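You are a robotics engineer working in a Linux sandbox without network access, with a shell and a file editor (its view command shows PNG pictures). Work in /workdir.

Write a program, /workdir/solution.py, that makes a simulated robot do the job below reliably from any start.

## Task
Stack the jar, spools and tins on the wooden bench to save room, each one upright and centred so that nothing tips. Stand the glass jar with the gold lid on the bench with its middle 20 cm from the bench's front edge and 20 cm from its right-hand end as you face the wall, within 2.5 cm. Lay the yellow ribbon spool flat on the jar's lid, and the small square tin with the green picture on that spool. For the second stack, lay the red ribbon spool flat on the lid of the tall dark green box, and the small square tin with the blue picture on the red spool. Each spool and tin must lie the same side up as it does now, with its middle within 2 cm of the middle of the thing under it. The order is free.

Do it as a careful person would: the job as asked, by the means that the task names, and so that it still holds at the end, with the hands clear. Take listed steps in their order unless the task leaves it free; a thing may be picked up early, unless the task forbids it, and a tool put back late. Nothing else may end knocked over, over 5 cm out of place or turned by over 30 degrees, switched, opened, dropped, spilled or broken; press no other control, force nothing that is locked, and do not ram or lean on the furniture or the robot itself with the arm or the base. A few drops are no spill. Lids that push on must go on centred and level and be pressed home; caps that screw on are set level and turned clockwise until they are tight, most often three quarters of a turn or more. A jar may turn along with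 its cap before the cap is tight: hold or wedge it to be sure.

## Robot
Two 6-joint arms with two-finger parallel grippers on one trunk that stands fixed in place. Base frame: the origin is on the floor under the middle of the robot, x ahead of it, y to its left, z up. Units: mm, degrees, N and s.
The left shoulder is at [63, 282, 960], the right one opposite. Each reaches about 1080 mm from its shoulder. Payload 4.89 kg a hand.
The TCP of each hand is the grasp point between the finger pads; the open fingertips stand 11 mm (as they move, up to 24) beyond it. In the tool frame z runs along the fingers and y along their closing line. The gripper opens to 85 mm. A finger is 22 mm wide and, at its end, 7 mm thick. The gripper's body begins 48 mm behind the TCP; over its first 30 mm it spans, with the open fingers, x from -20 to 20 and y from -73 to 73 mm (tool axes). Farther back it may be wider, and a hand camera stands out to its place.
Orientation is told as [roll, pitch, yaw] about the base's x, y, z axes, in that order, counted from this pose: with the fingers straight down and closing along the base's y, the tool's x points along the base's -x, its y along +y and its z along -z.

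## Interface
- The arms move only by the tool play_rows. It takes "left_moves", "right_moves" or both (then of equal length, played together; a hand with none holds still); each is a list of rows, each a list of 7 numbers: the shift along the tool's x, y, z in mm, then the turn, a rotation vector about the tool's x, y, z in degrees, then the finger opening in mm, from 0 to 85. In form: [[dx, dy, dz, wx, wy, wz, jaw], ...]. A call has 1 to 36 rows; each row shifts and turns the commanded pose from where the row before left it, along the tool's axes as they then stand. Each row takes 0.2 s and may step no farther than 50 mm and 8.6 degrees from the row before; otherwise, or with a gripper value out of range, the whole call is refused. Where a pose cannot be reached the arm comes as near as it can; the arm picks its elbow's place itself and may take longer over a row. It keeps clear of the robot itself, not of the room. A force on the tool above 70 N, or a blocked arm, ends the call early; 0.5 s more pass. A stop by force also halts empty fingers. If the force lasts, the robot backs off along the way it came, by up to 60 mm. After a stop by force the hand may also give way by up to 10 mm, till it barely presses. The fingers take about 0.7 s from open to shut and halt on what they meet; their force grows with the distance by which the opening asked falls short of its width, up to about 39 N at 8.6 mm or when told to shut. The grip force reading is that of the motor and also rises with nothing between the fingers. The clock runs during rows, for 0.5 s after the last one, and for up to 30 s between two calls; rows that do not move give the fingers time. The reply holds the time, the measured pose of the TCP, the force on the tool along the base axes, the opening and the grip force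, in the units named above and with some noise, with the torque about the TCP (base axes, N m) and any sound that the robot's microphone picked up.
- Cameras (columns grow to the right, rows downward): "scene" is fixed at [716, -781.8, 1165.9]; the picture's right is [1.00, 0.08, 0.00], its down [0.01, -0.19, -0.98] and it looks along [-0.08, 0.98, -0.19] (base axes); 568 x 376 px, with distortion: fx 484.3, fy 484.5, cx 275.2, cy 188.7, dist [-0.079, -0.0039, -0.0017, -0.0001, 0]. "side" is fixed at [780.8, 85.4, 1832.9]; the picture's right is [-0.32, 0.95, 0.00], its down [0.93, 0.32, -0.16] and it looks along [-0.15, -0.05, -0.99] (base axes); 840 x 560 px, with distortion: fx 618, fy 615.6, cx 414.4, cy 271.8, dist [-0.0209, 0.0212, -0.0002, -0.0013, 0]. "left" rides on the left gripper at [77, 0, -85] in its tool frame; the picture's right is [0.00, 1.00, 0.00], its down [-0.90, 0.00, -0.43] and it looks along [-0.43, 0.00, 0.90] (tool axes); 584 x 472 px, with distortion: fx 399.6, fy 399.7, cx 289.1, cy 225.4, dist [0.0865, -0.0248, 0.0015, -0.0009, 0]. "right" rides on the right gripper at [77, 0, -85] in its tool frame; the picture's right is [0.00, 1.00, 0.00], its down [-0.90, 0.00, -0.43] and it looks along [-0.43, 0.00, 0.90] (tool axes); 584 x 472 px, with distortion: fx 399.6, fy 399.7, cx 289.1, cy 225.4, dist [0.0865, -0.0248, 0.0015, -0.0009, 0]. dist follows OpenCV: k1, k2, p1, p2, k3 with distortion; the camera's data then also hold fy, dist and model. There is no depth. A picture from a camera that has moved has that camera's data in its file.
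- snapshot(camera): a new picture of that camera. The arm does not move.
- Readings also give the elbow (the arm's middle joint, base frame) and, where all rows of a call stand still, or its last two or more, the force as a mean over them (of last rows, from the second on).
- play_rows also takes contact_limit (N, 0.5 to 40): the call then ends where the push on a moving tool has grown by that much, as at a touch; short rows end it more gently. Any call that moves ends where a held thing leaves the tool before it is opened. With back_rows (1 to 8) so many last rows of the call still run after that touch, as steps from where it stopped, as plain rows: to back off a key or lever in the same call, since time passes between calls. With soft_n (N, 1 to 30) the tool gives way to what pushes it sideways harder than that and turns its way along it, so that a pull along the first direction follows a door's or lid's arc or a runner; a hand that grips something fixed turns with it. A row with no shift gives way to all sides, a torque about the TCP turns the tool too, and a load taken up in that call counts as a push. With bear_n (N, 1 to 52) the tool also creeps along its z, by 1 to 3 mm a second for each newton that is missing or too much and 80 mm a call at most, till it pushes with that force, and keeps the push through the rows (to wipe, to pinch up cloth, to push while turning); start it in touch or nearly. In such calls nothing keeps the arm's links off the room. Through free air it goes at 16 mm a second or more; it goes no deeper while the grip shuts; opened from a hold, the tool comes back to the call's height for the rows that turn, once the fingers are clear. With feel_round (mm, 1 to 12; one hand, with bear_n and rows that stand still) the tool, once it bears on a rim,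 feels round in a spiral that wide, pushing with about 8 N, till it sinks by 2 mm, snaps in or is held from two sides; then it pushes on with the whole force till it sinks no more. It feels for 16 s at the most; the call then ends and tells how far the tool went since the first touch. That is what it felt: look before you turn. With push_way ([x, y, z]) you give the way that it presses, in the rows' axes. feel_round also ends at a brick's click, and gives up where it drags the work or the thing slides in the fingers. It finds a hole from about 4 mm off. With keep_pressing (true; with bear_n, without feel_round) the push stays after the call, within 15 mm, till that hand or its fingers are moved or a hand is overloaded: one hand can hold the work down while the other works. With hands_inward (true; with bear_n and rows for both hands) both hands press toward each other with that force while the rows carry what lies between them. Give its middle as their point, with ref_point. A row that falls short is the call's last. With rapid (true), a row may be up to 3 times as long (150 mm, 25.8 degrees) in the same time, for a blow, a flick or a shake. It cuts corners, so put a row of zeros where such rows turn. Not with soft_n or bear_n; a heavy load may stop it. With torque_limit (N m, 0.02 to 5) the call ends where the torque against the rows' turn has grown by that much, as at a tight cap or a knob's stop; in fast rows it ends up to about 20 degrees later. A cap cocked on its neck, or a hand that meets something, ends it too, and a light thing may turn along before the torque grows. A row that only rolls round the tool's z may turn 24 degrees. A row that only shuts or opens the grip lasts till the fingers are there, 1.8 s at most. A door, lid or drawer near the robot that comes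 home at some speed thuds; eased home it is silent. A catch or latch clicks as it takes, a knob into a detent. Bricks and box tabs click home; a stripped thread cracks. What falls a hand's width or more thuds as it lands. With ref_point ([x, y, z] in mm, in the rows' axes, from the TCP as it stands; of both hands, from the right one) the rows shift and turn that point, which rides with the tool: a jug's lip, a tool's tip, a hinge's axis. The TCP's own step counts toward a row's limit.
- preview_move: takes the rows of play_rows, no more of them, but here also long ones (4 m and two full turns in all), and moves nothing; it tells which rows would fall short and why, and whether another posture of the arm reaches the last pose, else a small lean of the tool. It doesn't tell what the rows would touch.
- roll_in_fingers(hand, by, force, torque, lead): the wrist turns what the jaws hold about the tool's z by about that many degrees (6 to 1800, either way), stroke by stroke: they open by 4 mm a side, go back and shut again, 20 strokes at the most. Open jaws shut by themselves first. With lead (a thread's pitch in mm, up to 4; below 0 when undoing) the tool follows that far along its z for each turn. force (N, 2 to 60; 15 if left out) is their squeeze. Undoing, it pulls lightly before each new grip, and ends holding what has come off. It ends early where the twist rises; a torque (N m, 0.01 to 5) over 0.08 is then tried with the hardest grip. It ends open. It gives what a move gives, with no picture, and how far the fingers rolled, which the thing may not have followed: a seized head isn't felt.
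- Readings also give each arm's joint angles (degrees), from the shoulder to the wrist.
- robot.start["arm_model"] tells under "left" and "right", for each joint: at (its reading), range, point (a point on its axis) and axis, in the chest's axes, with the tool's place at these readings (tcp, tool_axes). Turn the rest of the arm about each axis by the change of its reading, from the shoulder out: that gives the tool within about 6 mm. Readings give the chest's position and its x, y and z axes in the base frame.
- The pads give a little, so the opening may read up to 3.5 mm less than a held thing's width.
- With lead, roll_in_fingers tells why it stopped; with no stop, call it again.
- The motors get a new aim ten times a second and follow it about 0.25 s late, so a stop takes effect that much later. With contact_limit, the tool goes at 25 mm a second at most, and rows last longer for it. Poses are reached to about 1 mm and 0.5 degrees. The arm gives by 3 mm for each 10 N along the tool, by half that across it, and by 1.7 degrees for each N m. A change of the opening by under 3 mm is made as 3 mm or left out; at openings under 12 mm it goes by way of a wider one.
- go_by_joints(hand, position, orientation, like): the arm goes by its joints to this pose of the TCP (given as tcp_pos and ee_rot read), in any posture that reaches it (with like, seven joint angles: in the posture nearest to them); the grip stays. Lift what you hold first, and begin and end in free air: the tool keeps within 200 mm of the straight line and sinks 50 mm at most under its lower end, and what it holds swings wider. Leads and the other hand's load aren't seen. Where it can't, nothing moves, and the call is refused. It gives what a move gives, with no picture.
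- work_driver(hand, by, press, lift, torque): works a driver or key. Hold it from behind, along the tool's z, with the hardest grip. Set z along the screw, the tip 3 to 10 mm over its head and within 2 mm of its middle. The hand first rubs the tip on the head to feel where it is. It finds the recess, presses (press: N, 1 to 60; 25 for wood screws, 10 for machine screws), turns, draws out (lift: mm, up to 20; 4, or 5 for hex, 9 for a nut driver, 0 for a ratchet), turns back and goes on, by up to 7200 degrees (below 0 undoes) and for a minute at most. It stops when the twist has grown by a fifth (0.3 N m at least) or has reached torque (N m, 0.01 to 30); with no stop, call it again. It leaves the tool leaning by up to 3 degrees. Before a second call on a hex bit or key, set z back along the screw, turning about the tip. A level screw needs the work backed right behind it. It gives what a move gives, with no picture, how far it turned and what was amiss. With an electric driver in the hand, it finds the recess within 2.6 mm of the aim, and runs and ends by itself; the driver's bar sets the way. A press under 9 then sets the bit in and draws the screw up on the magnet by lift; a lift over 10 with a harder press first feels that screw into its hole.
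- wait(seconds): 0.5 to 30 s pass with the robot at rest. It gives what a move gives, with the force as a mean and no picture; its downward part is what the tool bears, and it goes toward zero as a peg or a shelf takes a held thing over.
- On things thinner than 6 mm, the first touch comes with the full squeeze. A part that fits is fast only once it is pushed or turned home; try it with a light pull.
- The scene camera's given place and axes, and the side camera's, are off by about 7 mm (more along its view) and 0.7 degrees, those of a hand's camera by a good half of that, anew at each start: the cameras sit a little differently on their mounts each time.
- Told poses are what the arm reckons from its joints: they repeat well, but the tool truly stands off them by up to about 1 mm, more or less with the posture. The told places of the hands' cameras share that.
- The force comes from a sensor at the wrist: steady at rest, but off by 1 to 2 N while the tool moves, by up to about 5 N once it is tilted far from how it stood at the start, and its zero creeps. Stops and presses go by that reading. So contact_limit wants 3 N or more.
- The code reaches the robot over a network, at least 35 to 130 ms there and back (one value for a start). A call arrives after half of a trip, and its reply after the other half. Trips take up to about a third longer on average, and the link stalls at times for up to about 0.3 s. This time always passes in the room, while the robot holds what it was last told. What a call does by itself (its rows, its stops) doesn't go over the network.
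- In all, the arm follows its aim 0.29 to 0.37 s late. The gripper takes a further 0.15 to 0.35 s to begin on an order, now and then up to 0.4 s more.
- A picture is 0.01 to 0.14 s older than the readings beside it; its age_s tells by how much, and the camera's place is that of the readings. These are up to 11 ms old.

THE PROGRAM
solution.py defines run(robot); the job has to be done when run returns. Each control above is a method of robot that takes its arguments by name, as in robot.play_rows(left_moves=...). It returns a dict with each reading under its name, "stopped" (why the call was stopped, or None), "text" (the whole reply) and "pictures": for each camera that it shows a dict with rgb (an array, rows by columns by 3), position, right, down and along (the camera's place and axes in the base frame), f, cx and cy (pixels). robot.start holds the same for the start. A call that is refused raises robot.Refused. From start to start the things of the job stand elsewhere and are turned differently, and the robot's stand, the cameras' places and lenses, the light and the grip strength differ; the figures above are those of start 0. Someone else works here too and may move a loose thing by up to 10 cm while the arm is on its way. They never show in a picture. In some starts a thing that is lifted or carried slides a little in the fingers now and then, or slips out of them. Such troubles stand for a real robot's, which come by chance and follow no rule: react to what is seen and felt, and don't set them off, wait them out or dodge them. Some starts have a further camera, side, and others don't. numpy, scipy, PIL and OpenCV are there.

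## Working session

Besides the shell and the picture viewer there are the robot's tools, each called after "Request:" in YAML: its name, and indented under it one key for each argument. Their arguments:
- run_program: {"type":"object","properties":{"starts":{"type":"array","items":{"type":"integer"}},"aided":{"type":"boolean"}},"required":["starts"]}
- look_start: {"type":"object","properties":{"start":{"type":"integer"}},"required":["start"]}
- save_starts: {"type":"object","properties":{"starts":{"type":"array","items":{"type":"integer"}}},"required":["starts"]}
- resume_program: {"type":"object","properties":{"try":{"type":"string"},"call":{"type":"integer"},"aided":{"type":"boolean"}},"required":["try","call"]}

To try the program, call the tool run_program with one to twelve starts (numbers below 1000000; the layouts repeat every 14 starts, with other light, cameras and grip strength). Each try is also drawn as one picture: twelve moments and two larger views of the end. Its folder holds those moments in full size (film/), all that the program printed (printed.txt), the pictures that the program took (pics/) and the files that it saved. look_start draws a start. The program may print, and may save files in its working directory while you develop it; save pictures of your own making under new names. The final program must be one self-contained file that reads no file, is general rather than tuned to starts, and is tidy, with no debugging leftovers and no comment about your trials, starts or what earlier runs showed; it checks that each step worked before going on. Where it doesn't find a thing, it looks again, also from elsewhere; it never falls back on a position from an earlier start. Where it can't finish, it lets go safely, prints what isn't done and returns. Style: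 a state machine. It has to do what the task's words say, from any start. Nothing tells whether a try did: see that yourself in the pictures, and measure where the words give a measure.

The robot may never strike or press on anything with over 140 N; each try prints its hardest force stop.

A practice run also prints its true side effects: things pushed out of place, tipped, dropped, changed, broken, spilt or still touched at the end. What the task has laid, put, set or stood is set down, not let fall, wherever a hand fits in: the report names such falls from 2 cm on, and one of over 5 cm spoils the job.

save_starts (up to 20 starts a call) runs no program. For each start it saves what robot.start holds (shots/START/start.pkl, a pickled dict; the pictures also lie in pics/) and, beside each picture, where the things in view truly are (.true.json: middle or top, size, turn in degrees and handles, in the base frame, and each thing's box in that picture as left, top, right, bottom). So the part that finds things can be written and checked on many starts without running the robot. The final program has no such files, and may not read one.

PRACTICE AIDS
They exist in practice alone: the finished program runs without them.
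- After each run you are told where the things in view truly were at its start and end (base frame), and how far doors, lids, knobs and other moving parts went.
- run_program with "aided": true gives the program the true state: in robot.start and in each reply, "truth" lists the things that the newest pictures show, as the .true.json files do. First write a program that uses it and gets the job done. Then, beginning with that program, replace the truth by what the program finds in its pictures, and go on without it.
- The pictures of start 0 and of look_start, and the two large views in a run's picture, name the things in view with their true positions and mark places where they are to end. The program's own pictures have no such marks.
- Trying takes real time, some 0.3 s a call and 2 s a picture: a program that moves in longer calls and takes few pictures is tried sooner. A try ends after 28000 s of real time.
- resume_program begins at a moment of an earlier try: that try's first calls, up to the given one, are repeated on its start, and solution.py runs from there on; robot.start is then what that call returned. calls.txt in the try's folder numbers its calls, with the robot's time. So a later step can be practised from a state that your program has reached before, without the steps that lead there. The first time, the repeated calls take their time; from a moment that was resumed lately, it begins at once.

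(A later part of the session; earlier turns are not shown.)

```bash
cd /workdir && cat parts/f_plan.py
```

```text
# ------------------------------------------------------------------ planning

TILTS = (0, 8, 15, 22, 30, 38, -8, -15, -22, -30, -38)
FINGER_ROOM = 1.8       # between the fingertips and the surface under the thing
LEAST_CLEARANCE = 2.5
EASY_CLEARANCE = 18.0
FAR_LOOK = 110.0        # how far the hand stands back from a thing to look at it
NEAR_LOOK = 50.0        # the same where room or reach is short
HOVER = 24.0            # height of a carried thing over whatever is under it


@dataclass
class Scene:
    """What is known about the bench and the things on it."""
    level: float = None
    corner: np.ndarray = None      # front right corner of the bench
    bench_yaw: float = 0.0
    things: dict = field(default_factory=dict)
    clutter: list = field(default_factory=list)
    failed_grasps: list = field(default_factory=list)

    def correct_level(self, measured):
        """Corrects the height of the bench, and of what stands on it, by a thing measured from close by."""
        change = 0.7 * (measured.foot[2] - self.level)
        for thing in self.obstacles(measured.kind):
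            if abs(thing.foot[2] - self.level) < 6:
                thing.top[2] = self.level + change + thing.kind.height
        self.level += change

    def bench_point(self, from_front, from_right):
        offset = turn_z(self.bench_yaw)[:2, :2] @ [from_front, from_right]
        return np.array([*(self.corner + offset), self.level])

    def inset(self, places):
        """How far places lie inside the bench's front edge and right-hand end."""
        return ((places[..., :2] - self.corner) @ turn_z(self.bench_yaw)[:2, :2]).min(axis=-1)

    def goal(self, kind):
        """Where the middle of a thing's underside belongs."""
        if SUPPORT[kind] is None:
            return self.bench_point(JAR_INSET, JAR_INSET)
        return self.things[SUPPORT[kind]].top

    def obstacles(self, *left_out):
        return [thing for thing in [*self.things.values(), *self.clutter] if thing.kind not in left_out]

    def beside(self, kind):
        """The obstacles that stand higher than a thing's underside."""
        return [thing for thing in self.obstacles(kind) if thing.top[2] > self.things[kind].foot[2] + 5]

    def lying_on(self, kind):
        """The things that lie on this one."""
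        below = self.things[kind]
        return [thing.kind for thing in self.things.values()
                if abs(thing.foot[2] - below.top[2]) < 7 and below.distance(thing.foot[None])[0] < 10]

    def topmost(self, kind):
        """The top of the stack that a thing carries, or the thing itself."""
        above = self.lying_on(kind)
        return self.topmost(above[0]) if above else kind

    def neighbour(self, kind):
        """The nearest other thing of the job that stands on the bench close by, or None."""
        place = self.things[kind].foot[None]
        gaps = {other: thing.distance(place)[0] for other, thing in self.things.items()
                if other in ORDER and other != kind and thing.foot[2] < self.level + 7}
        return min((other for other in gaps if gaps[other] < 100), key=gaps.get, default=None)

    def with_thing_at(self, kind, foot, yaw):
        return replace(self, things={**self.things, kind: Thing(kind, foot + kind.height * UP, yaw)})


@dataclass
class Move:
    """One planned pick and place: the thing's underside is to end at foot, on the bench or onto a thing."""
    kind: Kind
    hand: str
    opening: float
    grasp: Pose
    release: Pose
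    foot: np.ndarray
    cost: float
    stand_back: float
    askew: float
    onto: Kind = None

    @property
    def look(self):
        return self.grasp.backed_off(self.stand_back)

    def refitted(self, thing):
        """The move with its grasp fitted to a new measurement of the thing."""
        yaw = self.grasp.yaw
        if not thing.kind.is_round:
            yaw += wrap(thing.yaw + self.askew - yaw, 90)
        return replace(self, grasp=grip_pose(self.kind, thing.foot, grip_width(thing, yaw), yaw, self.grasp.tilt))

    def above_thing(self, thing):
        """The pose on the way in at which the fingertips are still clear above the thing."""
        lowest = self.grasp.place(hand_points(self.opening))[:, 2].min()
        return self.grasp.backed_off((thing.top[2] + 12 - lowest) / np.cos(np.radians(self.grasp.tilt)))


def grip_width(thing, yaw):
    """The thing's width along the closing line of a hand with this heading."""
    if thing.kind.is_round:
        return 2 * thing.kind.half[0]
    return 2 * float(np.abs(turn_z(yaw - thing.yaw)[:2, 1]) @ thing.kind.half)


def grip_pose(kind, foot, width, yaw, tilt):
    """The pose that holds a thing by its middle when its underside is at foot."""
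    pose = Pose(np.array(foot, float), yaw, tilt)
    if kind == JAR:
        return pose.shifted(56 * UP)
    tip_height = FINGER_ROOM + 11 * abs(np.sin(np.radians(tilt)))
    crossing = (tip_height + kind.height) / 2
    beyond = (crossing - tip_height) / np.cos(np.radians(tilt))
    return pose.shifted(crossing * UP).backed_off(tip_length(width) - beyond)


def aimed(pose, place, off_line):
    """The pose shifted along its heading till the camera sees a place at this angle to the fingers."""
    camera, ahead = pose.place(CAMERA), turn_z(pose.yaw)[:, 0]
    reach = (camera[2] - place[2]) * np.tan(np.radians(pose.tilt + off_line))
    return pose.shifted(((place - camera) @ ahead - reach) * ahead)


def support_look(release, foot, height=2 * HOVER):
    """The pose from which the camera sees the support past the held thing."""
    return aimed(release.shifted(height * UP), foot, 9)


def clearance(arm, pose, points, obstacles):
    """Least distance of the arm, and of points that ride on its tool, from the obstacles."""
    links = arm.links(pose)
    if links is None:
        return -np.inf
    least = EASY_CLEARANCE
    for part, radius in ((links, arm.LINK_RADIUS), (pose.place(points), 0.0)):
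        low, high = part.min(axis=0) - radius - least, part.max(axis=0) + radius + least
        for thing in obstacles:
            (x, y, z), size = thing.top, 1.5 * max(thing.kind.half)
            if z > low[2] and low[0] - size < x < high[0] + size and low[1] - size < y < high[1] + size:
                near = part[part[:, 2] < z + radius + EASY_CLEARANCE]
                least = min(least, thing.distance(near).min() - radius)
    return least


def grasp_clearance(scene, arm, move):
    return clearance(arm, move.grasp, hand_points(move.opening), scene.beside(move.kind))


def pose_cost(arm, pose, others, points, obstacles):
    """How awkward it is to work at a pose, coming and going by the others."""
    if not arm.reaches(pose, *others):
        return np.inf
    room = EASY_CLEARANCE
    for passed in [pose] + [pose.toward(other, share) for other in others for share in (0.25, 0.55, 1.0)]:
        room = min(room, clearance(arm, passed, points, obstacles))
        if room < LEAST_CLEARANCE:
            return np.inf
    return (EASY_CLEARANCE - room) ** 2 / 4 + abs(pose.yaw - arm.heading(pose.at)) / 15


def release_options(scene, arm, kind, foot, width, opening, tilt):
    """(cost, pose) of each heading with which a thing can be set down at foot."""
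    obstacles = [thing for thing in scene.obstacles(kind)
                 if thing.top[2] > foot[2] + 5 or thing.distance(foot[None])[0] > 60]
    options = []
    for turn in range(-160, 161, 20):
        pose = grip_pose(kind, foot, width, arm.heading(foot) + turn, tilt)
        others = [pose.backed_off(FAR_LOOK), pose.shifted(3 * HOVER * UP)]
        if foot[2] > scene.level + 10:
            others.append(support_look(pose, foot))
        cost = pose_cost(arm, pose, others, hand_points(opening), obstacles)
        if np.isfinite(cost):
            options.append((cost, pose))
    return options


def grasp_headings(arm, thing, cramped):
    """(extra cost, heading) of the ways to close on a thing; a tin's clasp and corners are best left alone."""
    ahead = arm.heading(thing.top)
    if thing.kind.is_round:
        return [(0, ahead + turn) for turn in range(-165, 166, 15)]
    ways = [(0, 0), (0, 180), (30, 90), (30, 270)]
    if cramped:
        ways += [(70, turn) for turn in range(0, 360, 15) if turn % 90]
    return [(cost, ahead + wrap(thing.yaw + turn - ahead)) for cost, turn in ways]


def has_ways(scene, arm, move):
    """Whether the empty hand can get to the thing, and the full one to its place."""
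    thing = scene.things[move.kind]
    held = (thing.corners_above(thing.foot[2]) - move.grasp.at) @ move.grasp.axes
    points = np.vstack([hand_points(round(grip_width(thing, move.grasp.yaw))), held])
    return bool(plan_route(scene, arm, REST[move.hand], move.look, move.opening)
                and plan_carry(scene, arm, move.grasp, move.release.shifted(HOVER * UP), points, move.kind))


def plan_move(scene, arms, kind, foot, cramped=False):
    """The least awkward way to take a thing and set it down at foot, or None.

    A cramped move opens the fingers less, stays lower and may take a tin askew.
    """
    play, stand_back, lift = (9, NEAR_LOOK, HOVER) if cramped else (16, FAR_LOOK, BOX.height + HOVER)
    thing = scene.things[kind]
    obstacles = scene.beside(kind)
    best = None
    for (hand, arm), tilt in product(arms.items(), TILTS):
        tilt_cost = (tilt / 10) ** 2 + abs(tilt) / 10
        releases = {}
        for extra, yaw in grasp_headings(arm, thing, cramped):
            if best and tilt_cost + extra >= best.cost:
                continue
            width = grip_width(thing, yaw)
            opening = min(OPEN, round(width + play))
            grasp = grip_pose(kind, thing.foot, width, yaw, tilt)
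            extra += 45 * sum(norm(failed.at - grasp.at) < 25 and abs(wrap(failed.yaw - yaw)) < 25
                              for failed in scene.failed_grasps)
            others = [grasp.backed_off(stand_back), grasp.shifted(lift * UP)]
            cost = tilt_cost + extra + pose_cost(arm, grasp, others, hand_points(opening), obstacles)
            if not np.isfinite(cost) or (best and cost >= best.cost):
                continue
            if opening not in releases:
                releases[opening] = release_options(scene, arm, kind, foot, width, opening, tilt)
            moves = [Move(kind, hand, opening, grasp, release, foot,
                          cost + release_cost + abs(release.yaw - yaw) / 40, stand_back, yaw - thing.yaw)
                     for release_cost, release in releases[opening]]
            move = min(moves, key=lambda move: move.cost, default=None)
            if move and (best is None or move.cost < best.cost) and (not cramped or has_ways(scene, arm, move)):
                best = move
    return best


def free_places(scene, kind):
    """Roomy places on the bench for a thing, the nearest first."""
    places = np.array([scene.bench_point(from_front, from_right)
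                       for from_front in (110, 170, 230) for from_right in range(100, 1101, 50)])
    room = np.min([thing.distance(places) for thing in scene.obstacles(kind)], axis=0)
    room = np.minimum(room, np.linalg.norm(places - scene.goal(JAR), axis=1) - 60)
    return sorted(places[room > 85], key=lambda place: norm(place - scene.things[kind].foot))


def plan_parking(scene, arms, kind, onward=None):
    """A move to a free place, from which the thing can later be taken onward. Or None."""
    for place in free_places(scene, kind)[:12]:
        if onward is None or plan_move(scene.with_thing_at(kind, place, 0.0), arms, kind, onward):
            move = plan_move(scene, arms, kind, place) or plan_move(scene, arms, kind, place, cramped=True)
            if move:
                return move
    return None


def look_poses(scene, arms, place, height):
    """(hand, pose) for looking at a place from this height above it, from several sides."""
    hands = sorted(arms, key=lambda hand: norm(arms[hand].shoulder - place))
    for turn, hand in product((0, 70, -70, 140, -140), hands):
        for tilt in (0, 15, 30):
            pose = aimed(Pose(place + height * UP, arms[hand].heading(place) + turn, tilt), place, 20)
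            if clearance(arms[hand], pose, hand_points(OPEN), scene.obstacles()) >= EASY_CLEARANCE:
                yield hand, pose
                break


class Relief:
    """The height of all that stands on the bench, widened by a margin."""
    CELL = 3.0

    def __init__(self, scene, left_out, margin):
        self.low = scene.corner - 750
        self.heights = np.full((600, 900), scene.level, np.float32)
        for thing in sorted(scene.obstacles(*left_out), key=lambda thing: thing.top[2]):
            outline = self.cells(thing.outline())[:, ::-1]
            cv2.fillConvexPoly(self.heights, cv2.convexHull(outline), float(thing.top[2]))
        size = 2 * round(margin / self.CELL) + 1
        self.heights = cv2.dilate(self.heights, cv2.getStructuringElement(cv2.MORPH_ELLIPSE, (size, size)))

    def cells(self, points):
        cells = np.round((points[:, :2] - self.low) / self.CELL)
        return np.clip(cells, 0, np.array(self.heights.shape) - 1).astype(np.int32)

    def least_height(self, pose, points):
        """The TCP's height at which points that ride on the tool just touch."""
        placed = pose.place(points)
        return pose.at[2] + (self.heights[tuple(self.cells(placed).T)] - placed[:, 2]).max()


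def track(start, goal, detour=(0.5, 0.0)):
    """Close poses from start to goal, bent aside at a share of the way."""
    share, aside = detour
    way = goal.at - start.at
    bend = aside * np.cross(UP, way) / max(norm(way[:2]), 1.0)
    count = int(max((norm(way[:2]) + abs(aside)) / 12, abs(goal.yaw - start.yaw) / 7)) + 3
    return [start.toward(goal, part).shifted(np.interp(part, [0, share, 1], [0, 1, 0]) * bend)
            for part in np.linspace(0, 1, count)]


def lifted(poses, heights):
    """The poses at these heights or above, so that they climb no steeper than 45 degrees."""
    steps = [0] + [norm(b.at[:2] - a.at[:2]) for a, b in zip(poses, poses[1:])]
    along = np.cumsum(steps)
    heights = (np.array(heights) - np.abs(along[:, None] - along)).max(axis=1)
    return [pose.at_height(z) for pose, z in zip(poses, heights)]


def plan_route(scene, arm, start, goal, opening):
    """Legs up, across and down that take an empty hand well over all things. Or None."""
    relief = Relief(scene, (), 24)
    points = hand_points(opening)
    for detour in [(0.5, 0.0), (0.5, 100.0), (0.5, -100.0)]:
        poses = track(start, goal, detour)
        heights = [max(pose.at[2], relief.least_height(pose, points) + HOVER) for pose in poses]
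        poses = lifted(poses, heights)
        if arm.reaches(*poses[1:]):
            return [poses[:1], poses, [goal]]
    return None


def plan_carry(scene, arm, start, goal, points, kind):
    """Legs that keep a held thing low and over the bench, rather round things than over them. Or None."""
    relief = Relief(scene, (kind,), 14)
    obstacles = scene.obstacles(kind)
    floor = start.at[2] - start.place(points)[:, 2].min() + scene.level + HOVER
    routes = []
    for detour in [(0.5, 0.0), *product((0.15, 0.35, 0.6, 0.85), (-150, -100, -50, 50, 100, 150))]:
        poses = track(start, goal, detour)
        heights = [relief.least_height(pose, points) + HOVER for pose in poses]
        heights[0], heights[-1] = max(floor, start.at[2]), max(heights[-1], goal.at[2])
        poses = lifted(poses, heights)
        places = np.array([pose.at for pose in poses])
        risk = 40 + places[:, 2] - floor + 4 * np.maximum(70 - scene.inset(places), 0)
        routes.append((np.linalg.norm(np.diff(places, axis=0), axis=1) @ (risk[1:] + risk[:-1]), poses))
    for _, poses in sorted(routes, key=lambda route: route[0]):
        if all(clearance(arm, pose, points, obstacles) > LEAST_CLEARANCE for pose in poses[1:]):
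            return [poses[:1], poses, [goal]]
    return None
```

```bash
cd /workdir && cat parts/h_job.py; cat devlog.py
```

```text
# ------------------------------------------------------------------- the job

SURVEY = (poses_of((640, 420, 1200, 0), (660, -100, 1190, 10)),
          poses_of((740, 330, 1190, -60), (740, -260, 1200, -80)),
          poses_of((660, 130, 1190, -10), (780, -340, 1200, -125)))
WIDER_SURVEY = (poses_of((720, 520, 1190, 50), (720, -560, 1180, -80)),
                poses_of((720, 230, 1190, 60), (640, -520, 1200, -20)),
                poses_of((760, 440, 1180, -10), (740, -110, 1180, 60)))

CLOSE_ENOUGH = 8.0      # a thing farther off than this is set down anew
TOLERANCE = 17.0        # what is accepted once it has been set down three times
MOST_TRIES = 20


class State(Enum):
    SURVEY = auto()
    CHOOSE = auto()
    SEARCH = auto()
    MAKE_ROOM = auto()
    APPROACH = auto()
    GRASP = auto()
    CARRY = auto()
    ALIGN = auto()
    SET_DOWN = auto()
    RELEASE = auto()
    CHECK_GRIP = auto()
    INSPECT = auto()
    FINISH = auto()
    DONE = auto()


@dataclass
class Hold:
    """A thing in the fingers: its foot and its points in the tool frame, and where it was taken from."""
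    gap: float
    foot: np.ndarray
    points: np.ndarray
    source: Thing
    hitches: int = 0


class Job:
    """The state machine: each state is the method of its name, and returns the next state."""

    def __init__(self, robot):
        self.robot = robot
        self.arms = Arms(robot)
        self.scene = Scene()
        self.calibrations = {}
        self.move = None
        self.hold = None
        self.missing = []           # things to be looked for
        self.to_park = []           # things to be set aside, in this order
        self.dropped = set()        # things that slipped, and have not been set down since
        self.given_up = {}          # the reason for each thing that is left undone
        self.confirmed = Counter()  # how often a thing that one view missed was seen in its place from elsewhere
        self.tries = Counter()
        self.set_downs = Counter()
        self.inspected = False

    def run(self):
        state = State.SURVEY
        while state is not State.DONE:
            try:
                state = getattr(self, state.name.lower())()
            except self.robot.Refused as refusal:
                print(f"A call was refused: {refusal}")
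                state = State.DONE if state is State.FINISH else State.FINISH
        for kind in ORDER:
            if not self.is_in_place(kind, TOLERANCE):
                print(f"Not done: the {kind.name} is not in its place"
                      f" ({self.given_up.get(kind, 'an earlier step is not done')}).")

    def give_up(self, kind, reason):
        self.given_up[kind] = reason
        self.to_park = []

    # Looking

    def look(self, hand):
        return self.arms.view(hand).corrected(self.calibrations[hand])

    def sighting(self, view, kind, z_doubt=0.3):
        """Looks for a known thing at its known height."""
        known = self.scene.things[kind]
        others = [thing for thing in self.scene.things.values()
                  if not (self.hold and thing.kind == self.move.kind)]
        return sight(view, kind, known.top[2], others, known.top, z_doubt)

    def measure(self, view, kind, z_doubt=0.3):
        """Notes where a view shows a thing. Gives how far it is from where it was taken to be, or None.

        Glare can hide a thing from one side, so a place that has twice been confirmed from elsewhere stands.
        """
        found = self.sighting(view, kind, z_doubt)
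        if found is None:
            return 0.0 if self.confirmed[kind] >= 2 else None
        shift = found.thing.shift_from(self.scene.things[kind])
        self.scene.things[kind] = found.thing
        return shift

    def measure_others(self, view, *left_out):
        """Notes the places of all uncovered things that a view shows well."""
        for kind in list(self.scene.things):
            if kind not in left_out and not self.scene.lying_on(kind):
                found = self.sighting(view, kind)
                if found and found.is_sure and found.steepness > 0.75:
                    self.scene.things[kind] = found.thing

    def find_anywhere(self, views, kind):
        """Looks for a thing on the bench and on top of the other things."""
        others = [thing for thing in self.scene.things.values() if thing.kind != kind]
        sightings = []
        for view in views:
            sightings.append(sight(view, kind, self.scene.level + kind.height, others))
            for below in others if kind in self.missing else ():
                found = sight(view, kind, below.top[2] + kind.height, others)
                if found and below.distance(found.thing.foot[None])[0] < 5:
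                    sightings.append(found)
        best = most_trusted([found for found in sightings if found and self.scene.inset(found.thing.top) > -10])
        if best:
            self.scene.things[kind] = best.thing
        return best is not None

    def miss(self, kind):
        if kind not in self.missing:
            self.missing.append(kind)
        return State.CHOOSE

    # Moving an empty hand

    def glide(self, hand, goal):
        """Goes over all things to a pose. Tells whether it got there."""
        legs = plan_route(self.scene, self.arms.models[hand], self.arms.pose(hand), goal, self.arms.jaw[hand])
        return bool(legs) and self.arms.follow(hand, legs)

    def rest(self, hand):
        """Goes to the resting pose; where that fails, draws back a little and tries again."""
        for _ in range(3):
            if self.arms.is_at(hand, REST[hand]) or self.glide(hand, REST[hand]):
                return True
            self.arms.go(hand, self.arms.pose(hand).backed_off(40))
        return False

    def travel(self, hand, goal, opening=OPEN):
        """Goes to a pose, if need be by way of the resting pose, with the other hand out of the way."""
        self.arms.jaw[hand] = opening
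        if not self.rest(HANDS[hand == "left"]):
            return False
        return self.glide(hand, goal) or (self.rest(hand) and self.glide(hand, goal))

    def back_out(self):
        """Draws the open fingers back from the thing that they were to take, and looks at it anew."""
        move = self.move
        behind = (move.grasp.at - self.arms.place(move.hand)) @ move.grasp.axes[:, 2]
        self.arms.go(move.hand, self.arms.pose(move.hand).backed_off(max(move.stand_back - behind, 0)))
        self.measure(self.look(move.hand), move.kind, z_doubt=1)
        return State.CHOOSE

    def abandon_grasp(self):
        self.scene.failed_grasps.append(self.move.grasp)
        self.confirmed[self.move.kind] = 0
        return self.back_out()

    # Choosing what to do

    def is_in_place(self, kind, tolerance=None):
        things = self.scene.things
        if kind not in things or kind in self.dropped or not self.has_support(kind):
            return False
        tolerance = tolerance or (CLOSE_ENOUGH if self.set_downs[kind] < 3 else TOLERANCE)
        off = things[kind].foot - self.scene.goal(kind)
        return norm(off[:2]) < tolerance and abs(off[2]) < 7

    def has_support(self, kind):
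        """Whether what the thing is to lie on is ready for it."""
        support = SUPPORT[kind]
        if support is None:
            return self.scene.corner is not None
        return support in self.scene.things if support == BOX else self.is_in_place(support, TOLERANCE)

    def in_the_way(self, kind):
        """A thing that has to go before this one can be taken to its place, or None."""
        scene, support = self.scene, SUPPORT[kind]
        if support is None:
            there = [other for other in ORDER if other in scene.things
                     and scene.things[other].distance(scene.goal(kind)[None])[0] < kind.half[0] + 15]
        else:
            there = scene.lying_on(support)
        blockers = [other for other in scene.lying_on(kind) + there if other != kind]
        return scene.topmost(blockers[0]) if blockers else None

    def due(self):
        """The things whose turn has come."""
        return [kind for kind in ORDER if kind in self.scene.things and kind not in self.given_up
                and self.has_support(kind) and not self.is_in_place(kind)]

    def planned_moves(self, due):
        """Moves that bring the job on, the most direct first; None where a way fails."""
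        scene, models = self.scene, self.arms.models
        if self.to_park:
            yield plan_parking(scene, models, scene.topmost(self.to_park[0]))
            return
        free = [kind for kind in due if self.in_the_way(kind) is None]
        for plan_scene, cramped in ((scene, False), (scene, True), (replace(scene, clutter=[]), True)):
            moves = []
            for kind in free:
                move = plan_move(plan_scene, models, kind, scene.goal(kind), cramped)
                if move:
                    moves.append(replace(move, onto=SUPPORT[kind]))
                    if move.cost < 30:
                        break
            yield min(moves, key=lambda move: move.cost, default=None)
        for kind in due:
            if kind in free:
                yield plan_parking(scene, models, kind, scene.goal(kind))
            else:
                yield plan_parking(scene, models, self.in_the_way(kind))

    # The states

    def survey(self):
        """Calibrates the cameras, and finds the bench and the things."""
        scene, raw = self.scene, {hand: [] for hand in HANDS}
        for round_of_poses in (SURVEY, WIDER_SURVEY):
            for poses in round_of_poses:
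                self.arms.go_both(poses)
                for hand in HANDS:
                    raw[hand].append(self.arms.view(hand))
            self.calibrations = {hand: calibrate(raw[hand]) for hand in HANDS}
            views = {hand: [view.corrected(self.calibrations[hand]) for view in raw[hand]] for hand in HANDS}
            scene.level = find_level(views["left"] + views["right"])
            if scene.level is None:
                continue
            scene.corner, scene.bench_yaw = find_corner(views["right"][1:]) or (scene.corner, scene.bench_yaw)
            if scene.corner is None:
                continue
            if all([self.find_anywhere(views["left"] + views["right"], kind) for kind in KINDS]):
                break
        self.arms.go_both(REST)
        if scene.corner is None:
            self.given_up = dict.fromkeys(ORDER, "the bench's corner was not found")
            return State.DONE
        scene.clutter = find_clutter(scene, views["left"] + views["right"])
        self.missing = [kind for kind in (BOX, *ORDER) if kind not in scene.things]
        return State.CHOOSE

    def choose(self):
        """Picks the next move, or finds that none is left."""
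        if self.missing:
            return State.SEARCH
        due = self.due()
        if not due:
            return State.FINISH if self.inspected else State.INSPECT
        self.move = next(filter(None, self.planned_moves(due)), None)
        if self.move is None:
            return State.MAKE_ROOM
        self.tries[self.move.kind] += 1
        if self.tries[self.move.kind] > MOST_TRIES:
            for kind in [self.move.kind] if self.move.kind in due else due:
                self.give_up(kind, "too many tries failed")
            return State.CHOOSE
        return State.APPROACH

    def make_room(self):
        """No hand can get at a thing: has its neighbour set aside, and then the thing itself."""
        kind = self.to_park[-1] if self.to_park else self.due()[0]
        neighbour = self.scene.neighbour(kind)
        if neighbour and not self.to_park:
            self.to_park = [neighbour, kind]
        else:
            self.give_up(kind, "no hand can get at it")
        return State.CHOOSE

    def search(self):
        """Looks for a thing round its last place from several sides, then all over the bench."""
        kind, scene = self.missing[0], self.scene
        last = scene.things.pop(kind, None)
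        looks = []
        if last:
            place = np.array([*last.xy, scene.level])
            looks += islice(look_poses(scene, self.arms.models, place, 270), 3)
        looks += [(hand, poses[hand]) for hand in HANDS for poses in SURVEY + WIDER_SURVEY]
        for hand, pose in looks:
            if self.travel(hand, pose):
                view = self.look(hand)
                self.measure_others(view)
                if self.find_anywhere([view], kind):
                    is_same = last is not None and scene.things[kind].shift_from(last) < CLOSE_ENOUGH
                    self.confirmed[kind] = self.confirmed[kind] + 1 if is_same else 0
                    break
        else:
            self.give_up(kind, "it was not found")
        self.missing.remove(kind)
        return State.CHOOSE

    def approach(self):
        """Goes over the thing and makes sure that it and its neighbours lie as planned."""
        move = self.move
        if not self.travel(move.hand, move.look, move.opening):
            self.scene.failed_grasps.append(move.grasp)
            return State.CHOOSE
        view = self.look(move.hand)
        self.measure_others(view, move.kind)
        shift = self.measure(view, move.kind, z_doubt=1)
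        if shift is None:
            self.scene.failed_grasps.append(move.grasp)
            return self.miss(move.kind)
        self.move = move.refitted(self.scene.things[move.kind])
        if shift > 6 or grasp_clearance(self.scene, self.arms.models[move.hand], self.move) < 1.5:
            return State.CHOOSE
        return State.GRASP

    def grasp(self):
        """Looks from close by, feels its way down round the thing, looks once more and grips."""
        arms, scene, hand, kind = self.arms, self.scene, self.move.hand, self.move.kind
        if not arms.go(hand, self.move.above_thing(scene.things[kind])):
            return self.abandon_grasp()
        shift = self.measure(self.look(hand), kind, z_doubt=3 if kind.is_round else 0.5)
        if shift is None:
            return self.abandon_grasp()
        if shift > 7:
            return self.back_out()
        thing = scene.things[kind]
        if kind.is_round and abs(thing.foot[2] - scene.level) < 6:
            scene.correct_level(thing)
        move = self.move = self.move.refitted(thing)
        arms.go(hand, move.above_thing(thing))
        if arms.feel_toward(hand, move.grasp, 5, 6):
            if norm(arms.place(hand) - move.grasp.at) > 4:
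                return self.abandon_grasp()
            arms.go(hand, arms.pose(hand).shifted(2 * UP))
        found = self.sighting(self.look(hand), kind)
        if found and norm(found.thing.xy - thing.xy) > 9:
            return self.back_out()
        arms.set_jaw(hand, 0)
        if not -5 < arms.gap(hand) - grip_width(thing, move.grasp.yaw) < 7:
            arms.set_jaw(hand, move.opening)
            return self.abandon_grasp()
        centred = [1, 0, 1] * ((thing.foot - arms.place(hand)) @ arms.axes(hand))
        points = (thing.corners_above(thing.foot[2]) - thing.foot) @ arms.axes(hand) + centred
        self.hold = Hold(arms.gap(hand), centred, points, thing)
        self.confirmed[kind], self.inspected = 0, False
        return State.CARRY

    def is_holding(self):
        return abs(self.arms.gap(self.move.hand) - self.hold.gap) < 3

    def release_pose(self):
        """The planned release, placed for the way in which the thing really sits in the fingers."""
        release = self.move.release
        return release.shifted(self.move.foot - release.place(self.hold.foot))

    def carry(self):
        """Lifts the thing and takes it low over the bench to its place."""
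        move, release = self.move, self.release_pose()
        goal = support_look(release, move.foot) if move.onto else release.shifted(HOVER * UP)
        points = np.vstack([hand_points(round(self.hold.gap)), self.hold.points])
        legs = plan_carry(self.scene, self.arms.models[move.hand], self.arms.pose(move.hand),
                          goal, points, move.kind)
        step = 12.0 if move.kind == JAR else 22.0
        if not (legs and self.arms.follow(move.hand, legs, step) and self.is_holding()):
            return State.CHECK_GRIP
        return State.ALIGN if move.onto else State.SET_DOWN

    def align(self):
        """Looks past the held thing at what it is to lie on."""
        move, arms = self.move, self.arms
        for height in (2 * HOVER, FAR_LOOK):
            pose = support_look(self.release_pose(), move.foot, height)
            if not ((arms.is_at(move.hand, pose) or arms.go(move.hand, pose)) and self.is_holding()):
                return State.CHECK_GRIP
            held = pose.place(self.hold.points)
            view = self.look(move.hand).behind([np.vstack([held, held - 10 * UP])])
            shift = self.measure(view, move.onto, z_doubt=1.5)
            if shift is not None:
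                break
        else:
            self.miss(move.onto)
            return self.take_back()
        self.move = replace(move, foot=self.scene.things[move.onto].top)
        if shift < 15:
            return State.SET_DOWN
        options = release_options(self.scene, arms.models[move.hand], move.kind, self.move.foot,
                                  self.hold.gap, move.opening, move.release.tilt)
        if not options or not self.has_support(move.kind):
            return self.take_back()
        self.move.release = min(options, key=lambda option: option[0])[1]
        return State.CARRY

    def take_back(self):
        """Turns the move round, so that the thing goes back to where it was."""
        self.move = replace(self.move, foot=self.hold.source.foot, release=self.move.grasp, onto=None)
        return State.CARRY

    def set_down(self):
        """Lowers the thing till it is felt to land; it may have slid down in the fingers."""
        arms, hand, release = self.arms, self.move.hand, self.release_pose()
        legs = [[release.at_height(arms.place(hand)[2])], [release.shifted(HOVER * UP)]]
        if not (arms.follow(hand, legs, 20.0) and self.is_holding()):
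            return State.CHECK_GRIP
        return State.RELEASE if self.lower(release.shifted(-9 * UP), release.at[2]) else State.CHECK_GRIP

    def lower(self, lowest, expected_z):
        """Feels down to a pose. A touch higher than expected counts once it is felt twice."""
        hand, touched_at = self.move.hand, np.inf
        while self.arms.feel_toward(hand, lowest, 1.5, 4) and self.is_holding():
            z = self.arms.place(hand)[2]
            if z < expected_z + 3 or touched_at - z < 1.5:
                return True
            touched_at = z
        return False

    def release(self):
        """Lets go, draws back and measures where the thing lies."""
        move, arms, source = self.move, self.arms, self.hold.source
        arms.set_jaw(move.hand, move.opening)
        self.hold = None
        self.dropped.discard(move.kind)
        self.set_downs[move.kind] += 1
        if self.to_park[:1] == [move.kind]:
            self.to_park.pop(0)
        yaw = source.yaw + move.release.yaw - move.grasp.yaw
        self.scene.things[move.kind] = Thing(move.kind, move.foot + move.kind.height * UP, yaw)
        arms.go(move.hand, arms.pose(move.hand).backed_off(move.stand_back))
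        if self.measure(self.look(move.hand), move.kind, z_doubt=2) is None:
            return self.miss(move.kind)
        return State.CHOOSE

    def check_grip(self):
        """After a hitch with a thing in hand: searches for it, sets it down where it is, or goes on."""
        move, arms, scene, hold = self.move, self.arms, self.scene, self.hold
        arms.set_jaw(move.hand, 0)
        pose = arms.pose(move.hand)
        below = np.array([*pose.place(hold.foot)[:2], scene.level])
        if arms.gap(move.hand) < 12:
            self.hold = None
            self.dropped.add(move.kind)
            scene.things[move.kind] = Thing(move.kind, below + move.kind.height * UP)
            arms.go(move.hand, pose.at_height(max(pose.at[2] + 30, scene.level + 140)))
            return self.miss(move.kind)
        hold.gap, hold.hitches = arms.gap(move.hand), hold.hitches + 1
        room = min(thing.distance(below[None])[0] for thing in scene.obstacles(move.kind))
        if min(room - 65, scene.inset(below) - 45) > 0 and hold.hitches < 4:
            self.move = replace(move, foot=below, release=pose, onto=None)
            release = self.release_pose()
            if self.lower(release.shifted(-9 * UP), release.at[2]):
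                return State.RELEASE
            return State.CHECK_GRIP
        if hold.hitches > 4:
            self.give_up(move.kind, "it could not be carried")
            return State.FINISH
        arms.go(move.hand, pose.shifted(HOVER * UP))
        return State.CARRY if hold.hitches < 3 else self.take_back()

    def inspect(self):
        """Measures the top of each stack once more."""
        scene, self.inspected = self.scene, True
        for kind in (BLUE_TIN, GREEN_TIN):
            if not self.is_in_place(kind):
                continue
            for hand, pose in islice(look_poses(scene, self.arms.models, scene.things[kind].top, 130), 3):
                if self.travel(hand, pose):
                    view = self.look(hand)
                    if self.measure(view, kind, z_doubt=2) is not None:
                        self.measure(view, SUPPORT[kind])
                        break
            else:
                self.miss(kind)
        return State.CHOOSE

    def finish(self):
        """Lowers and lets go of anything still held, and takes the hands clear."""
        if self.hold:
            hand, pose = self.move.hand, self.arms.pose(self.move.hand)
            height = pose.place(self.hold.foot)[2] - self.scene.level
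            self.lower(pose.shifted(-(height + 9) * UP), pose.at[2] - height)
            self.arms.set_jaw(hand, self.move.opening)
            self.scene.things.pop(self.move.kind)
            self.hold = None
            self.arms.go(hand, self.arms.pose(hand).backed_off(FAR_LOOK))
        if self.scene.corner is not None:
            for hand in HANDS:
                self.rest(hand)
        return State.DONE


def run(robot):
    Job(robot).run()


# ---- dev logging
import pickle, time, traceback, builtins
_log = open("log.txt", "w"); _shots = []
def _l(*a):
    _log.write(" ".join(map(str, a)) + "\n"); _log.flush()
def _r(v): return np.round(np.array(v, float), 1).tolist()
def _pose(p): return f"{_r(p.at)} y{p.yaw:.0f} t{p.tilt:.0f}"
_events = []
def _wrap_state(name):
    f = getattr(Job, name)
    def g(self):
        self.arms.tag = name + (" " + self.move.kind.name if self.move else ""); self.arms.job = self
        t = time.process_time(); nxt = f(self); m = self.move
        _l(f"t{self.arms.reading['time_s']} {name} -> {nxt.name} cpu{time.process_time()-t:.1f}")
        if name == "survey":
            _l("  level", self.scene.level, "goal", None if self.scene.corner is None else _r(self.scene.goal(JAR)), self.scene.bench_yaw, "clutter", len(self.scene.clutter), {h: (_r(v.mount), v.gains.round(2)) for h, v in self.calibrations.items()})
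        if name in ("survey", "search", "finish"):
            _l("  ", {k.name: _r([*t.top, t.yaw]) for k, t in self.scene.things.items()})
        if name == "choose" and nxt is State.APPROACH:
            _l(f"  MOVE {m.kind.name} {m.hand} grasp {_pose(m.grasp)} release {_pose(m.release)} open {m.opening} cost {m.cost:.0f} onto {m.onto and m.onto.name}")
        usual = {"survey": "CHOOSE", "choose": "APPROACH INSPECT FINISH", "approach": "GRASP", "grasp": "CARRY", "carry": "ALIGN SET_DOWN", "align": "SET_DOWN", "set_down": "RELEASE", "release": "CHOOSE", "inspect": "CHOOSE", "finish": "DONE"}
        if nxt.name not in usual.get(name, "").split() and name != "choose":
            _events.append(f"{name}>{nxt.name[:7].lower()}({(self.move.kind.name if self.move else '')[:8]})")
        return nxt
    setattr(Job, name, g)
for _s in State:
    if _s is not State.DONE: _wrap_state(_s.name.lower())
_sighting = Job.sighting
def _sighting2(self, view, kind, z_doubt=0.3):
    f = _sighting(self, view, kind, z_doubt)
    if (self.move and kind in (self.move.kind, self.move.onto)) or z_doubt > 1 or (f and f.thing.shift_from(self.scene.things[kind]) > 6):
        _l("    see", kind.name, f and f"{_r(f.thing.top)} y{f.thing.yaw:.0f} q{f.quality:.2f} s{f.steepness:.2f} shift {f.thing.shift_from(self.scene.things[kind]):.1f}")
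    return f
Job.sighting = _sighting2
class _Robot:
    def __init__(s, r): s.r = r; s.start = r.start; s.Refused = r.Refused; s.job = None
    def snapshot(s, camera):
        r = s.r.snapshot(camera=camera); a = s.job.arms
        p = dict(r["pictures"][camera]); p["rgb"] = cv2.imencode(".png", np.ascontiguousarray(p["rgb"]))[1]
        _l("    pic", len(_shots), camera)
        _shots.append(dict(tag=a.tag, hand=camera, pic=p, seen=r.get("truth"), things={k.name: (t.top.copy(), t.yaw) for k, t in s.job.scene.things.items()},
                           reading={k: v for k, v in a.reading.items() if k not in ("pictures", "arm_model", "truth", "text")}))
        return r
    def play_rows(s, **k):
        r = s.r.play_rows(**k); h = "left" if "left_moves" in k else "right"
        _l(f"      rows {len(k[h+'_moves'])} {h} t{r['time_s']} at {r[h+'_tcp_pos']} gap {r[h+'_finger_gap']} F {r[h+'_force']}", (r["stopped"] or "")[:110], [l[:100] for l in r["text"].split("\n") if "heard" in l or "sound" in l or "micro" in l] or "")
        return r
def run(robot):
    R = _Robot(robot); R.job = job = Job(R)
    try:
        job.run()
    except Exception:
        _l(traceback.format_exc()); builtins.print("CRASH", traceback.format_exc()[-400:])
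    builtins.print(f"t={job.arms.reading['time_s']}", *_events)
    pickle.dump(_shots, open("shots.pkl", "wb"))
```

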